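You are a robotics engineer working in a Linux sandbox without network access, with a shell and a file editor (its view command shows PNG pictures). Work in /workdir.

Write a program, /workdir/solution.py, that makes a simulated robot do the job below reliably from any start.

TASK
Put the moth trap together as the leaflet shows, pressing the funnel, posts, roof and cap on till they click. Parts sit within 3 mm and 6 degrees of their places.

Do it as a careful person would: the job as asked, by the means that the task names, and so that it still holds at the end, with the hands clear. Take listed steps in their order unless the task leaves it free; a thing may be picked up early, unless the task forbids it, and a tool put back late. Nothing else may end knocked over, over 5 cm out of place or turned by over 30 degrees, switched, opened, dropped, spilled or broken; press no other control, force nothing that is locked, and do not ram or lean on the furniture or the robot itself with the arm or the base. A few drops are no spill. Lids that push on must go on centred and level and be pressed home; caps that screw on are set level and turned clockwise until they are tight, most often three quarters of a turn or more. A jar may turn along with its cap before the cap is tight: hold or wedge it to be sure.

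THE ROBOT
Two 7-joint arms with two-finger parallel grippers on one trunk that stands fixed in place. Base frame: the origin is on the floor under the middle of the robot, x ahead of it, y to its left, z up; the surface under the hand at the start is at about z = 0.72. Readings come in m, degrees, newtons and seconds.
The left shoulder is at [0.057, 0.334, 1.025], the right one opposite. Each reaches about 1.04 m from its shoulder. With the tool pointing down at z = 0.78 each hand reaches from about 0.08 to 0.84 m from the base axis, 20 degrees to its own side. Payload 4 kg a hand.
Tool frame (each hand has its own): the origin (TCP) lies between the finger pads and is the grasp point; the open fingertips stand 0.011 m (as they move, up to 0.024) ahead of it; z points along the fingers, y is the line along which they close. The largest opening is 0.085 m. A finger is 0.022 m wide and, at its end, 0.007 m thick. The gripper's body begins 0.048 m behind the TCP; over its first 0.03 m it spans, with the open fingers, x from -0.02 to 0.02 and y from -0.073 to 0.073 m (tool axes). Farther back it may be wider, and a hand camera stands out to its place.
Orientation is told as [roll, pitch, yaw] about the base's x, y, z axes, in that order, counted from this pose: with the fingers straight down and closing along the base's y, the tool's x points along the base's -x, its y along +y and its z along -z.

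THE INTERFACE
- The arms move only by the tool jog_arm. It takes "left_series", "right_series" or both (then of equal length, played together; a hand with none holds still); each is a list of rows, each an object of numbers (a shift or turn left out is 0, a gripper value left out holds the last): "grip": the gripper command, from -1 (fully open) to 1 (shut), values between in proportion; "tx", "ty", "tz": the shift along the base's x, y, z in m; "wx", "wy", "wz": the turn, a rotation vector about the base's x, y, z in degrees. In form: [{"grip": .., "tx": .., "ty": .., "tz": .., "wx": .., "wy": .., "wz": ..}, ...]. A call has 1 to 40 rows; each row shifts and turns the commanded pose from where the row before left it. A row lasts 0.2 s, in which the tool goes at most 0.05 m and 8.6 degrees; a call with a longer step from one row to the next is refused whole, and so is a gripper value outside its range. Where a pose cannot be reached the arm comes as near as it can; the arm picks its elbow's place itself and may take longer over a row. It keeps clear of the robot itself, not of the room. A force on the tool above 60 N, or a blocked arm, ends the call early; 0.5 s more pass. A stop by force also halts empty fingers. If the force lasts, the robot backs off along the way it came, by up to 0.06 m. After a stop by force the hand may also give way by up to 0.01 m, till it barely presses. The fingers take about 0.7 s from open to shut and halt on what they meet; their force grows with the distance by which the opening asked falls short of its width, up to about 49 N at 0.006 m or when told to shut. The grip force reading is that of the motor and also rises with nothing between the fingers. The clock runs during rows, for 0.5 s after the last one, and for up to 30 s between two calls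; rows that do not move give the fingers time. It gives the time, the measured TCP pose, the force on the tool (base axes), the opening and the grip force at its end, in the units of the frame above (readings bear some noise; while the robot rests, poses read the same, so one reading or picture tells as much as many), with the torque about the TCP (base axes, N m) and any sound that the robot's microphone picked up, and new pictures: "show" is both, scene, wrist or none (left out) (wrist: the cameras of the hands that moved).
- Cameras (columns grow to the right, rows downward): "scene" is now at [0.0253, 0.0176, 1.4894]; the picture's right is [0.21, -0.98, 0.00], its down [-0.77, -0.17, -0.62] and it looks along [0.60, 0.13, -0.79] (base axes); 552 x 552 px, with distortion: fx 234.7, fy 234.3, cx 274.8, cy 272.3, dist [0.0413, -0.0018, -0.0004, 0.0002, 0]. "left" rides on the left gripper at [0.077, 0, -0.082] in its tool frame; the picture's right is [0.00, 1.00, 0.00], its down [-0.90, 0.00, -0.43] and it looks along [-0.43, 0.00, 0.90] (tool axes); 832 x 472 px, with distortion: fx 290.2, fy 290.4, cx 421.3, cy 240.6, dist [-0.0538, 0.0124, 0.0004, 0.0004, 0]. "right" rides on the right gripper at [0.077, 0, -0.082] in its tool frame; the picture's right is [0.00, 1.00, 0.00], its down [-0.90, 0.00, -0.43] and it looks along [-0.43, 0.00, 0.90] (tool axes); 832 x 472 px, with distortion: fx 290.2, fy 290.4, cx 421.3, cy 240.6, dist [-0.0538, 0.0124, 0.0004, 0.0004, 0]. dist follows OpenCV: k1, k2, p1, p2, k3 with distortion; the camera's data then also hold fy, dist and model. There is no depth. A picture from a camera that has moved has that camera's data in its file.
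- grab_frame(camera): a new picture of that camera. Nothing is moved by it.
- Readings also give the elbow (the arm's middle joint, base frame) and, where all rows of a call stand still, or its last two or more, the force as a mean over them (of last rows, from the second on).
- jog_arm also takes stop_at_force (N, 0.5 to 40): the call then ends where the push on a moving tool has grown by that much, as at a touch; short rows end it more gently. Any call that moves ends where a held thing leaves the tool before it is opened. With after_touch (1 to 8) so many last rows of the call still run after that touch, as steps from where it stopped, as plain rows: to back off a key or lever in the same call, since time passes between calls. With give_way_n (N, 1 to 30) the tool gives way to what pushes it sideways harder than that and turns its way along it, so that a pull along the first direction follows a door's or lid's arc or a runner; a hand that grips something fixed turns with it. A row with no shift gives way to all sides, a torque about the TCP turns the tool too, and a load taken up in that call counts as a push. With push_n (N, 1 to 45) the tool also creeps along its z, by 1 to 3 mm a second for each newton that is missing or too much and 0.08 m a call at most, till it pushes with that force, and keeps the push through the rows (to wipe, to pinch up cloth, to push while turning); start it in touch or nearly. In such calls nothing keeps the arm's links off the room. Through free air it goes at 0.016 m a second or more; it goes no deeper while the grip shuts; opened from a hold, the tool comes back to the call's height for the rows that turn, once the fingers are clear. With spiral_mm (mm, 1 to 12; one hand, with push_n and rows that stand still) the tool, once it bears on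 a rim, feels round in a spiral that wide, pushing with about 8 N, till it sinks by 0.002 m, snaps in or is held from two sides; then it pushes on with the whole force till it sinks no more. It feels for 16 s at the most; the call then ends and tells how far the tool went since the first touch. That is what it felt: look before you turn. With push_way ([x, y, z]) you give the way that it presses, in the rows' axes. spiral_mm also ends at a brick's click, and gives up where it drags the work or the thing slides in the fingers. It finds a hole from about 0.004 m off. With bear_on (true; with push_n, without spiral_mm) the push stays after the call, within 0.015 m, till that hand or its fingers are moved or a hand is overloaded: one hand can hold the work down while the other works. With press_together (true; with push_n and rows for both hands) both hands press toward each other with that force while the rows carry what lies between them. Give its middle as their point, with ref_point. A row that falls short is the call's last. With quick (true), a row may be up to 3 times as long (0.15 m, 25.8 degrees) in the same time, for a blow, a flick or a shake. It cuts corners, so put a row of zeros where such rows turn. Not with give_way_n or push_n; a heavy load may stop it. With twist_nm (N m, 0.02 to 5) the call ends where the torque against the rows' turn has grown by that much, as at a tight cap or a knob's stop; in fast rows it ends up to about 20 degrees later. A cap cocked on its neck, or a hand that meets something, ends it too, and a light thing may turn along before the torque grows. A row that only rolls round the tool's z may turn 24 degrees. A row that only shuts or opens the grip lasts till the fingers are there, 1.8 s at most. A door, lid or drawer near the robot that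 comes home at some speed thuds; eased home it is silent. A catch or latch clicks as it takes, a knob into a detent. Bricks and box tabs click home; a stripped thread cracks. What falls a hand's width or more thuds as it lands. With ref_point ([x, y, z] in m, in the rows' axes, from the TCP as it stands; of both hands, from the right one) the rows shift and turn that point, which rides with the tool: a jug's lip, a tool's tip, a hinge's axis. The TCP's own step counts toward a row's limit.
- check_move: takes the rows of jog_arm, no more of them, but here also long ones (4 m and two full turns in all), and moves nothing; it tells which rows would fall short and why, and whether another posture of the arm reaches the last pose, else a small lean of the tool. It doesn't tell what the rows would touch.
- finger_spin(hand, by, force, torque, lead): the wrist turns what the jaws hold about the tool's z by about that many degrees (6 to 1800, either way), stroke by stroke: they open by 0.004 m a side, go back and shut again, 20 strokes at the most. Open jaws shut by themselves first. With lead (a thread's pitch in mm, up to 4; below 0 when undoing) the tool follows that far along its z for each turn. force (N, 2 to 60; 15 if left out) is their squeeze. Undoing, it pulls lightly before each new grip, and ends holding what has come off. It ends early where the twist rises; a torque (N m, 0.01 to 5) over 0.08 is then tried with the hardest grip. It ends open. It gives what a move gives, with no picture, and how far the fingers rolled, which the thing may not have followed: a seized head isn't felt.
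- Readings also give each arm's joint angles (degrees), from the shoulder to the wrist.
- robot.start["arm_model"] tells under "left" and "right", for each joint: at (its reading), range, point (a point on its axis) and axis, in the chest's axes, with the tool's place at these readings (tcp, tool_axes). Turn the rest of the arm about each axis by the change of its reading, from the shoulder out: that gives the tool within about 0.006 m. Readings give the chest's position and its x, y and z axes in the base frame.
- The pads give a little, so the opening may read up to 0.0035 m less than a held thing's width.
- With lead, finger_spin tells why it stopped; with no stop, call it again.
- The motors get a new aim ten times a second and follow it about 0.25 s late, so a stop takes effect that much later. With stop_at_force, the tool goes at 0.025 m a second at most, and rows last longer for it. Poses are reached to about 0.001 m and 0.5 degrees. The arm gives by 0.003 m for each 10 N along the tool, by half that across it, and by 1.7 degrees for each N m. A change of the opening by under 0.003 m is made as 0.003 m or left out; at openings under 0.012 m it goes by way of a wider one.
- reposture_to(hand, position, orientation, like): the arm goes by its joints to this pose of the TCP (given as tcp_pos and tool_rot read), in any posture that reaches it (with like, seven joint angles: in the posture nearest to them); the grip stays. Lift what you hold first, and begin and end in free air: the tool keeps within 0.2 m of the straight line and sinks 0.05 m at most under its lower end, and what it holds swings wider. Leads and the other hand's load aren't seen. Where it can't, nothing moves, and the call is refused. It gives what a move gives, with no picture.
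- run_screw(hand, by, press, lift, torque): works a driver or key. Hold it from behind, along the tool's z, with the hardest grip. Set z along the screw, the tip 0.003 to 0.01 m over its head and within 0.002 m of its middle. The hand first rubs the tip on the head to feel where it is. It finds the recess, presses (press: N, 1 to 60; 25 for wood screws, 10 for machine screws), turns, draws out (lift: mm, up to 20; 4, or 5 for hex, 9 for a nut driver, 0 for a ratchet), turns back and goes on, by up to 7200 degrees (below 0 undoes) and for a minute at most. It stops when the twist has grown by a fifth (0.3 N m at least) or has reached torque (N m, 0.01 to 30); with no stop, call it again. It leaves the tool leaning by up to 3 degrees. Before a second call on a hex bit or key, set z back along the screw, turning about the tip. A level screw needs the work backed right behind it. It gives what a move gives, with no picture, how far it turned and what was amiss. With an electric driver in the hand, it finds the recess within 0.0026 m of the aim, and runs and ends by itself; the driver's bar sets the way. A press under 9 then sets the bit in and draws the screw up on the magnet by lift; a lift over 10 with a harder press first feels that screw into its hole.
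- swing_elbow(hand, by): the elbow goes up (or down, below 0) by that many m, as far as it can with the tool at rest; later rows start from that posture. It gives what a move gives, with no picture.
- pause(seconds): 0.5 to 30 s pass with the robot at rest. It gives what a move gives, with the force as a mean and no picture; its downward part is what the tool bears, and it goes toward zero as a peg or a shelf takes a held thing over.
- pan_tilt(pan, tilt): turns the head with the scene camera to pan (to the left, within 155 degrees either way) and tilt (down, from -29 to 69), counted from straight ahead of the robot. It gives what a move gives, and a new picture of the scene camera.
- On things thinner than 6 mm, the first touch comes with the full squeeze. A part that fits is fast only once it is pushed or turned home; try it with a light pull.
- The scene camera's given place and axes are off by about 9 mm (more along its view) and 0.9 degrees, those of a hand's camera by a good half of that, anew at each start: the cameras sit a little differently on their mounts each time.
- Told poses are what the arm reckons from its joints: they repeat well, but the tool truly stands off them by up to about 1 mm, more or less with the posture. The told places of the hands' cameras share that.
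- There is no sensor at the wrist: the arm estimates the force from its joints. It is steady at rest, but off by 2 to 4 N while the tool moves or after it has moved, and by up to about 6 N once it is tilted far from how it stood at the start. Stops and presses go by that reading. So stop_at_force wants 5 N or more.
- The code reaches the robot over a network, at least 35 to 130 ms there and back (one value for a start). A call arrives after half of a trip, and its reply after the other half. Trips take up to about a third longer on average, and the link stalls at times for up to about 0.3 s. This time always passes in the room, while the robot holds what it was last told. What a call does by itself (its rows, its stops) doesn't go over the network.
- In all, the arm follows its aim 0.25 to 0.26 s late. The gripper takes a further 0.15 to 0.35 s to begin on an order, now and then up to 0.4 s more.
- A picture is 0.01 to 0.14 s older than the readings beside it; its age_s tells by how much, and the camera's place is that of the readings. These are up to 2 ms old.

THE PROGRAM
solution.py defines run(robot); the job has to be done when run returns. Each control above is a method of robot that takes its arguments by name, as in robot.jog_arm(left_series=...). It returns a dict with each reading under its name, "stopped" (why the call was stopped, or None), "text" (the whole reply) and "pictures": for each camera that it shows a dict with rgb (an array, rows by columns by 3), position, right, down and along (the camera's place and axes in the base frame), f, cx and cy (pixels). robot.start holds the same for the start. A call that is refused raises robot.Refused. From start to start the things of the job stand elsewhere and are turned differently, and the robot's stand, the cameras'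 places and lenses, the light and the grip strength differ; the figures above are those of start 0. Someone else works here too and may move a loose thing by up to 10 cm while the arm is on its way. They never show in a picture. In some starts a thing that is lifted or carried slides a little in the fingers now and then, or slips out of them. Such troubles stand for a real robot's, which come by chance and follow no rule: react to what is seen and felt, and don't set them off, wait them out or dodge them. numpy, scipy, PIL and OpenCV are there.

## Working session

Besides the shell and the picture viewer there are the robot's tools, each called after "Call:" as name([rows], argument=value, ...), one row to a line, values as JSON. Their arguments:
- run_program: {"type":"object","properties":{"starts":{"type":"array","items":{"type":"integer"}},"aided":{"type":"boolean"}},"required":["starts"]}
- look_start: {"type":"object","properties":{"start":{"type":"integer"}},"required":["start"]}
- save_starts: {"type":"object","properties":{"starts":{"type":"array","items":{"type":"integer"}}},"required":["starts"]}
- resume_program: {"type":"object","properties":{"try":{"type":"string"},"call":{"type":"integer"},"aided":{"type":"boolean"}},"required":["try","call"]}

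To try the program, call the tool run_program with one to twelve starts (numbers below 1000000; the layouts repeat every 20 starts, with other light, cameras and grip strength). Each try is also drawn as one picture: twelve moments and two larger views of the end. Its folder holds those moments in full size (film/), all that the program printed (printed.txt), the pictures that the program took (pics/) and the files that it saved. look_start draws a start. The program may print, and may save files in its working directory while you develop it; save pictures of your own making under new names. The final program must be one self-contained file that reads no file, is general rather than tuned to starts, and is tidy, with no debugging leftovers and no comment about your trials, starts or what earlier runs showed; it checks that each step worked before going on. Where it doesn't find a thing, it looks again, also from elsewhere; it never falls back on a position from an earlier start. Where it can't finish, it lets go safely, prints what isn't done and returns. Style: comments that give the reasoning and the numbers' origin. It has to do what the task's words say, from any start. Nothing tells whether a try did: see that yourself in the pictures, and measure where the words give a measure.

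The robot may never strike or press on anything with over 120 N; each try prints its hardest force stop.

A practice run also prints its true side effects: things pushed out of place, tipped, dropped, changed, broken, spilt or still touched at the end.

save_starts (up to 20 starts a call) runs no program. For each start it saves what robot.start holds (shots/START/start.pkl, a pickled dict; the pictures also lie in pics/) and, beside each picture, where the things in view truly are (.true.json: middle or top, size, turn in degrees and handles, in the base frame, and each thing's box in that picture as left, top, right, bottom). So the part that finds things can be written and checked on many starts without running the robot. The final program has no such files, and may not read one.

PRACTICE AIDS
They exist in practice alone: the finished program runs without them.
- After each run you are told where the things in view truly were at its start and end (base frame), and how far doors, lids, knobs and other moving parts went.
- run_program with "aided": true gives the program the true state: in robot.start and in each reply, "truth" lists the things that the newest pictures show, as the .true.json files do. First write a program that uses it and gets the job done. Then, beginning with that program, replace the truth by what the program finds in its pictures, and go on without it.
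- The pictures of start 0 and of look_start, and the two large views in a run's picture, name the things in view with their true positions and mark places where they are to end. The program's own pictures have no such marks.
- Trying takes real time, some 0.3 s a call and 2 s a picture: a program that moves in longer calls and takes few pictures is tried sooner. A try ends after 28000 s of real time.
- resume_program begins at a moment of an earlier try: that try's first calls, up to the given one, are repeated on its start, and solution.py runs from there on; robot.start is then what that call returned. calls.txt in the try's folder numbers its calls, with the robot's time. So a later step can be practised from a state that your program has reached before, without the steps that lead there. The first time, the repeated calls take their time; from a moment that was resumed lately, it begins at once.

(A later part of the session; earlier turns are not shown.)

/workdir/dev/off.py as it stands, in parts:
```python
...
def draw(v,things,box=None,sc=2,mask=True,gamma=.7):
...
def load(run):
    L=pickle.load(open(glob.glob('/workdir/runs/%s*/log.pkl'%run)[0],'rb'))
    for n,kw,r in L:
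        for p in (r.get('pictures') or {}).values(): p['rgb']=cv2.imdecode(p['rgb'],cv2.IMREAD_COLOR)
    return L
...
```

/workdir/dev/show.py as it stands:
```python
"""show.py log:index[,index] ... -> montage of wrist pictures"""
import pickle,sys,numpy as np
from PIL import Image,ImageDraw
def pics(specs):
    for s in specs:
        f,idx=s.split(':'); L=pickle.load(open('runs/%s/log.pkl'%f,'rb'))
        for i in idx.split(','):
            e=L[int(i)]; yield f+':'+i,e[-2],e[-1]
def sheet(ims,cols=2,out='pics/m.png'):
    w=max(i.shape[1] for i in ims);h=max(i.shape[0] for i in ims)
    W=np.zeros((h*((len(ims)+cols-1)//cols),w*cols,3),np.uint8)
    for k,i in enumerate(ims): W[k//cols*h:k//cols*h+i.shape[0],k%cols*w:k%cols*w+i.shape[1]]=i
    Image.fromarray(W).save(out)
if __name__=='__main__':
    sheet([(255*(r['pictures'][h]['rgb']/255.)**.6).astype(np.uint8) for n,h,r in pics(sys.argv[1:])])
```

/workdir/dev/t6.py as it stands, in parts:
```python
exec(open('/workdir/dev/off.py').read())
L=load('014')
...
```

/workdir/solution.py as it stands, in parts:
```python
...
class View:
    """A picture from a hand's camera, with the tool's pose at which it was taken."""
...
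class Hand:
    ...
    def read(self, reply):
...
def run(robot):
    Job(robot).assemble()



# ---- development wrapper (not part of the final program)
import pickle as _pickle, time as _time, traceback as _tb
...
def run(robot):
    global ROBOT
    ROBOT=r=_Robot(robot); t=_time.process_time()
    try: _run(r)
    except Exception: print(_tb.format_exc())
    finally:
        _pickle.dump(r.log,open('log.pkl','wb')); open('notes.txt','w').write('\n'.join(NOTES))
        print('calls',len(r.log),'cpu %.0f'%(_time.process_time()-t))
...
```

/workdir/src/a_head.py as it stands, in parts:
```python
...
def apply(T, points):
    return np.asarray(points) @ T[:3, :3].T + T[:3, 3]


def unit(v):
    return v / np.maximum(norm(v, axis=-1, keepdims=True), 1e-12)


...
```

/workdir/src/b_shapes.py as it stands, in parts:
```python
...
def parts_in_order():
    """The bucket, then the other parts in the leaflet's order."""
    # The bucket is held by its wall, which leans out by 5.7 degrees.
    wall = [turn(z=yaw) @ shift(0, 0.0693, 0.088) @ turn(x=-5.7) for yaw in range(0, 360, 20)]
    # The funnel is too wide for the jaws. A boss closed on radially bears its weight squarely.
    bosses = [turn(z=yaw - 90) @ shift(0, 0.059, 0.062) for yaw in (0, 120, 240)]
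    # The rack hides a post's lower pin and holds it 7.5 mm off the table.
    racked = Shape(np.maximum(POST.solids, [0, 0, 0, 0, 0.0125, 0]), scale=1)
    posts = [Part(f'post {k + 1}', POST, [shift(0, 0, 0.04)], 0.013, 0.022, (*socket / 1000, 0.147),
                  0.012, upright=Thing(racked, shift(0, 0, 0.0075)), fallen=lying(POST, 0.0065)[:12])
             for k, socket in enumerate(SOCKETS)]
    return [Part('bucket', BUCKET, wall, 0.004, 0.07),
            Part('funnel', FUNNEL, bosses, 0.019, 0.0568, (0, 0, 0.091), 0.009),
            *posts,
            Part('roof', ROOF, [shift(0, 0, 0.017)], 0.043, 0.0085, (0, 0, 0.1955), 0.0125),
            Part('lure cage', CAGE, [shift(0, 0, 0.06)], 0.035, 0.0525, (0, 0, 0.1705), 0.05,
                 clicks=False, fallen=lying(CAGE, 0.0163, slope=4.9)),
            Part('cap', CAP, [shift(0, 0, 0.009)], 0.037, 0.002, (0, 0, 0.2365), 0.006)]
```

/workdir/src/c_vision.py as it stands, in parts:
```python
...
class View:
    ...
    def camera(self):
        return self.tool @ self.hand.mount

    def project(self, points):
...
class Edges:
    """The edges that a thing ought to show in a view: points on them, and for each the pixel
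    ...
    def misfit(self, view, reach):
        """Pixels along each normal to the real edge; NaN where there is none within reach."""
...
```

View /workdir/pics/m.png

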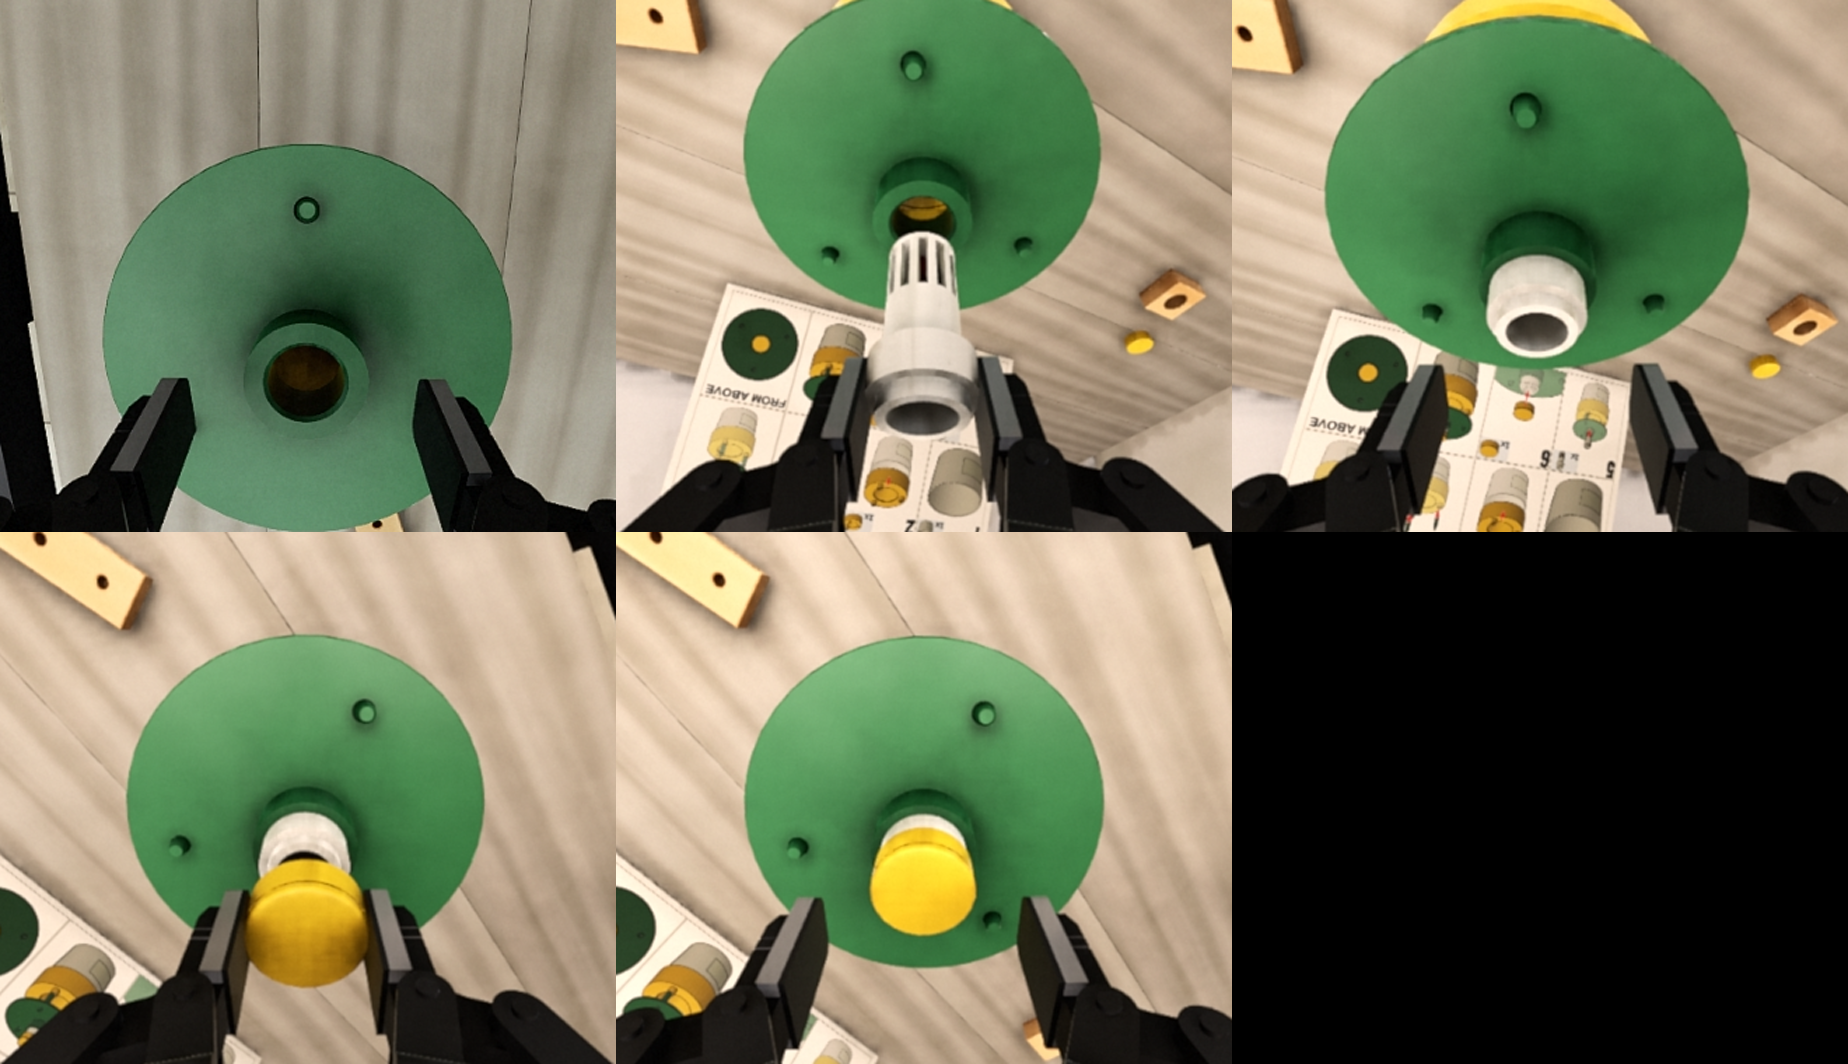

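```bash
cd /workdir && cat > dev/replay.py <<'EOF'
"""replay.py RUN [-q] [call,call..]: replay a logged run through the current sources (or the run's own with -o);
stops when the calls diverge in kind; draws the last fit made at each given call"""
exec(open('/workdir/dev/off.py').read())
class End(BaseException): pass
class Fake:
    class Refused(Exception): pass
    def __init__(s,L): s.L=L; s.start=L[0][2]; s.i=0
    def __getattr__(s,name):
        def call(**kw):
            global LAST
            s.i+=1
            if s.i>=len(s.L) or s.L[s.i][0]!=name: raise End(s.i,name)
            LAST=s.L[s.i][2]
            if 'refused' in LAST: raise s.Refused(LAST['refused'])
            return LAST
        return call
FITS={}; VIEWS={}
def replay(name,quiet=True,own=False,until=10**6):
    global R,note,adjust
    if own:
        src=open(glob.glob('/workdir/runs/%s*/solution.py'%name)[0]).read().split('# ---- development wrapper')[0]
        exec(compile(src,'own','exec'),globals())
    R=Fake(load(name)[:until]); _n=note; _a=adjust; _i=View.__init__
    def note(*a):
        if not quiet: _n(R.i+1,*a)
    def init(s,p,h): _i(s,p,h); s.rgb=p['rgb']; s.call=R.i; s.truth=R.L[R.i][2].get('truth'); s.gap=h.gap; VIEWS[R.i]=s
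    def adjust(things,views,*a,**k):
        before=[copy.copy(t) for t in things]
        _a(things,views,*a,**k); FITS.setdefault(R.i,[]).append(([copy.copy(t) for t in things],list(views),before,[copy.copy(t) for t in k.get('behind',())]))
    View.__init__=init
    try: run(R)
    except End as e: print('end of log',e)
    finally: note=_n; adjust=_a; View.__init__=_i
if __name__=='__main__':
    args=[a for a in sys.argv[1:] if a[0]!='-']
    calls=[int(c) for c in args[1].split(',')] if len(args)>1 else []
    replay(args[0],'-q' in sys.argv,'-o' in sys.argv,max(calls)+1 if calls else 10**6)
    ims=[]
    for c in calls:
        c=max(k for k in VIEWS if k<=c)
        things=FITS[c][-1][0] if c in FITS else []
        ims.append(draw(VIEWS[c],things,(200,20,640,400) if '-w' not in sys.argv else None,1.4 if '-w' not in sys.argv else 1,gamma=.8))
    if ims: sheet(ims,3 if '-w' not in sys.argv else 2)
EOF
sed -i 's/(0, 0, 0.1955)/(0, 0, 0.195)/; s/(0, 0, 0.1705)/(0, 0, 0.168)/; s/(0, 0, 0.2365)/(0, 0, 0.234)/' src/b_shapes.py
python dev/replay.py 014 -q 196,206,263,274,289,300
```

```text
post 1: no hand can get at it
lure cage: no hand can get at it
end of log (301, 'jog_arm')
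```

View /workdir/pics/m.png

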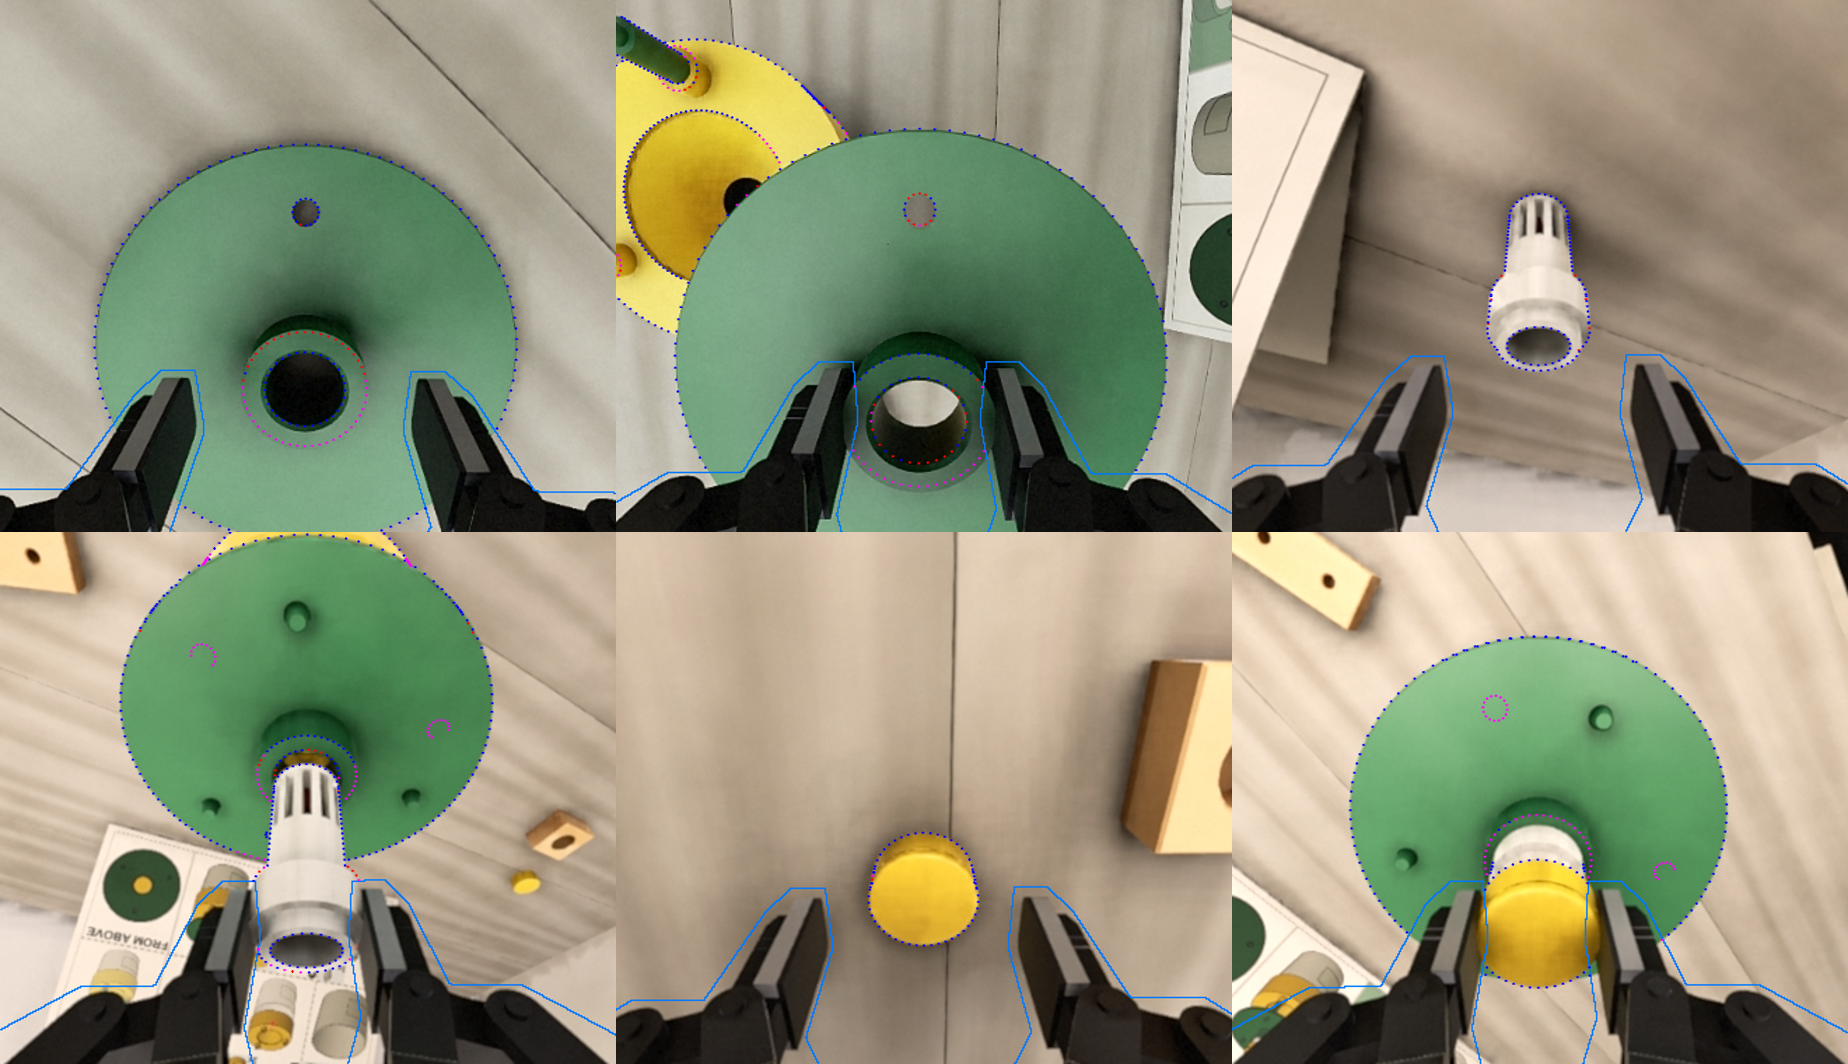

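```bash
cd /workdir && cat > dev/rings.py <<'EOF'
"""rings.py RUN..: per ring of every fitted shape, regress the edge misfit on radius and height (close views only)"""
import sys,collections
RUNS=sys.argv[1:]; __name__='x'
exec(open('/workdir/dev/replay.py').read())
acc=collections.defaultdict(list)
for name in RUNS:
    FITS.clear(); replay(name)
    for c,fits in FITS.items():
        things,views,_,behind=fits[-1]
        if len(views)>2: continue
        v=views[-1]
        for t in things:
            if t.agreement<.6 or norm(t.middle-v.camera[:3,3])>.27: continue
            e=Edges(v,t,[o for o in things+behind if o is not t]); m=e.misfit(v,4)
            loc=apply(inv(t.T),e.places)
            S=t.shape
            rings=[(*s[:4],z,0) for s in S.solids for z in s[4:]]+[tuple(c) for c in S.circles]
            for col,x,y,r,z,sg in rings:
                k=(abs(np.hypot(loc[:,0]-x,loc[:,1]-y)-r)<1e-6)&(abs(loc[:,2]-z)<1e-6)&(e.outline==(sg==0))
                if not k.any(): continue
                rad=unit(np.c_[loc[k,0]-x,loc[k,1]-y,np.zeros(k.sum())])@t.T[:3,:3].T
                J=np.stack([np.sum((v.project(e.places[k]+d*1e-4)-e.pixels[k])*e.normals[k],1)*10 for d in (rad,t.T[:3,2])],1)
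                acc[(int(col),round(r*1000,1),round(z*1000,1),int(sg))].append(np.c_[J,m[k]])
for key in sorted(acc):
    A=np.concatenate(acc[key]); ok=np.isfinite(A[:,2]); J,m=A[ok,:2],A[ok,2]
    if ok.sum()<15: print(key,'n',len(A),'found',ok.sum()); continue
    s=np.zeros(2)
    for tol in (4,2,1,.7,.5,.5):
        w=1/(1+((m-J@s)/tol)**2); s=np.linalg.solve((J.T*w)@J+np.eye(2),(J.T*w)@m)
    print(key,'n',len(A),'found %.2f'%ok.mean(),'dr,dz',s.round(2),'mad %.2f'%np.median(abs(m-J@s)))
EOF
python dev/rings.py 014
```

```text
post 1: no hand can get at it
lure cage: no hand can get at it
cap: the left arm did not get where it was sent (stopped in row 8 (left hand): the force on the tool changed by as much as was asked; the commanded pose now lies on the row's line, as far along as the tool got)
cap: the left arm did not get where it was sent (None)
cap: the left arm did not get where it was sent (None)
cap: the left arm did not get where it was sent (None)Traceback (most recent call last):
  File "/workdir/dev/rings.py", line 7, in <module>
    FITS.clear(); replay(name)
                  ~~~~~~^^^^^^
  File "<string>", line 31, in replay
  File "/workdir/src/g_job.py", line 264, in run
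    Job(robot).assemble()
    ~~~~~~~~~~~~~~~~~~~^^
  File "/workdir/src/g_job.py", line 258, in assemble
    self.persist(part.name, lambda: self.fit(part), fresh=False)
    ~~~~~~~~~~~~^^^^^^^^^^^^^^^^^^^^^^^^^^^^^^^^^^^^^^^^^^^^^^^^
  File "/workdir/src/g_job.py", line 251, in persist
    raise Setback(name)
x.Setback: cap
```

```bash
cd /workdir && sed -i 's/FITS.clear(); replay(name)/FITS.clear(); replay(name,own=True)/' dev/rings.py && python dev/rings.py 014
```

```text
post 1: no hand can get at it
lure cage: no hand can get at it
(0, np.float64(4.3), np.float64(67.0), -1) n 112 found 1.00 dr,dz [-0.13  0.29] mad 0.19
(0, np.float64(4.3), np.float64(158.0), -1) n 261 found 0.90 dr,dz [-0.05  0.28] mad 0.22
(0, np.float64(9.5), np.float64(68.0), 0) n 7 found 7
(0, np.float64(9.5), np.float64(68.0), 1) n 142 found 0.68 dr,dz [-0.34  0.53] mad 0.17
(0, np.float64(9.5), np.float64(159.0), 0) n 35 found 1.00 dr,dz [-0.12  0.28] mad 0.13
(0, np.float64(9.5), np.float64(159.0), 1) n 535 found 0.56 dr,dz [-0.37  0.61] mad 0.32
(0, np.float64(18.5), np.float64(0.0), 0) n 74 found 0.97 dr,dz [-0.03  0.26] mad 0.23
(0, np.float64(18.5), np.float64(16.0), 0) n 88 found 1.00 dr,dz [-0.12 -0.09] mad 0.16
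(0, np.float64(18.5), np.float64(252.5), 0) n 23 found 1.00 dr,dz [-0.26 -0.48] mad 0.09
(0, np.float64(44.0), np.float64(55.0), -1) n 250 found 0.96 dr,dz [-0.2  -0.23] mad 0.14
(0, np.float64(44.0), np.float64(146.0), -1) n 980 found 0.97 dr,dz [-0.18 -0.26] mad 0.12
(0, np.float64(76.0), np.float64(0.0), 0) n 90 found 0.93 dr,dz [0.03 0.25] mad 0.16
(0, np.float64(76.0), np.float64(55.0), 0) n 219 found 0.98 dr,dz [ 0.16 -0.12] mad 0.14
(0, np.float64(76.0), np.float64(91.0), 0) n 330 found 0.97 dr,dz [-0.    0.83] mad 0.14
(0, np.float64(76.0), np.float64(146.0), 0) n 794 found 0.97 dr,dz [-0.02 -0.07] mad 0.16
(1, np.float64(2.8), np.float64(0.0), 0) n 36 found 0.89 dr,dz [0.35 0.63] mad 0.22
(1, np.float64(2.8), np.float64(61.0), 0) n 84 found 0.86 dr,dz [ 0.16 -0.31] mad 0.15
(1, np.float64(2.8), np.float64(208.0), 0) n 62 found 1.00 dr,dz [ 0.16 -0.24] mad 0.16
(1, np.float64(4.0), np.float64(2.0), 0) n 59 found 0.90 dr,dz [-0.22  0.06] mad 0.17
(1, np.float64(4.0), np.float64(59.0), 0) n 102 found 0.92 dr,dz [-0.07 -0.03] mad 0.18
(1, np.float64(4.0), np.float64(206.0), 0) n 99 found 1.00 dr,dz [-0.06 -0.03] mad 0.25
(1, np.float64(4.6), np.float64(6.0), -1) n 79 found 1.00 dr,dz [ 0.04 -0.41] mad 0.40
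(1, np.float64(4.6), np.float64(201.5), -1) n 159 found 0.11 dr,dz [ 0.11 -0.14] mad 0.69
(1, np.float64(6.5), np.float64(12.5), 0) n 86 found 0.63 dr,dz [-0.11 -0.14] mad 0.17
(1, np.float64(6.5), np.float64(48.5), 0) n 49 found 1.00 dr,dz [-0.09 -0.09] mad 0.09
(1, np.float64(6.5), np.float64(159.5), 0) n 82 found 0.39 dr,dz [-0.23 -0.1 ] mad 0.09
(1, np.float64(6.5), np.float64(195.5), 0) n 117 found 1.00 dr,dz [-0.06  0.07] mad 0.12
(1, np.float64(13.7), np.float64(24.0), -1) n 96 found 1.00 dr,dz [-0.14  0.03] mad 0.32
(1, np.float64(13.7), np.float64(219.5), -1) n 48 found 1.00 dr,dz [-0.21  0.45] mad 0.28
(1, np.float64(21.0), np.float64(25.0), 1) n 136 found 0.58 dr,dz [0.71 0.79] mad 0.23
(1, np.float64(21.0), np.float64(220.5), 1) n 210 found 0.42 dr,dz [0.55 0.53] mad 0.48
(1, np.float64(81.5), np.float64(6.0), 0) n 287 found 0.99 dr,dz [ 0.04 -0.38] mad 0.15
(1, np.float64(81.5), np.float64(195.5), 0) n 122 found 1.00 dr,dz [0.11 1.68] mad 0.18
(1, np.float64(81.5), np.float64(201.5), 0) n 568 found 1.00 dr,dz [0.02 0.05] mad 0.28
(2, np.float64(10.5), np.float64(72.0), -1) n 100 found 1.00 dr,dz [0.09 0.01] mad 0.15
(2, np.float64(10.5), np.float64(242.5), -1) n 30 found 1.00 dr,dz [-0.05 -0.23] mad 0.07
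(2, np.float64(13.2), np.float64(0.0), 0) n 68 found 1.00 dr,dz [0.11 0.31] mad 0.32
(2, np.float64(14.0), np.float64(72.0), 0) n 63 found 0.87 dr,dz [ 0.23 -0.07] mad 0.18
(2, np.float64(14.0), np.float64(242.5), 0) n 16 found 1.00 dr,dz [ 0.08 -0.14] mad 0.05
(2, np.float64(17.5), np.float64(50.0), 0) n 40 found 0.97 dr,dz [0.19 1.41] mad 0.17
(2, np.float64(17.5), np.float64(66.0), 0) n 31 found 1.00 dr,dz [ 0.24 -0.2 ] mad 0.20
(2, np.float64(17.5), np.float64(220.5), 0) n 14 found 14
(2, np.float64(17.5), np.float64(236.5), 0) n 24 found 1.00 dr,dz [ 0.13 -0.3 ] mad 0.12
(2, np.float64(69.0), np.float64(100.0), -1) n 88 found 0.99 dr,dz [-0.17 -0.09] mad 0.10
(2, np.float64(72.0), np.float64(100.0), 1) n 86 found 1.00 dr,dz [0.17 0.1 ] mad 0.10
```

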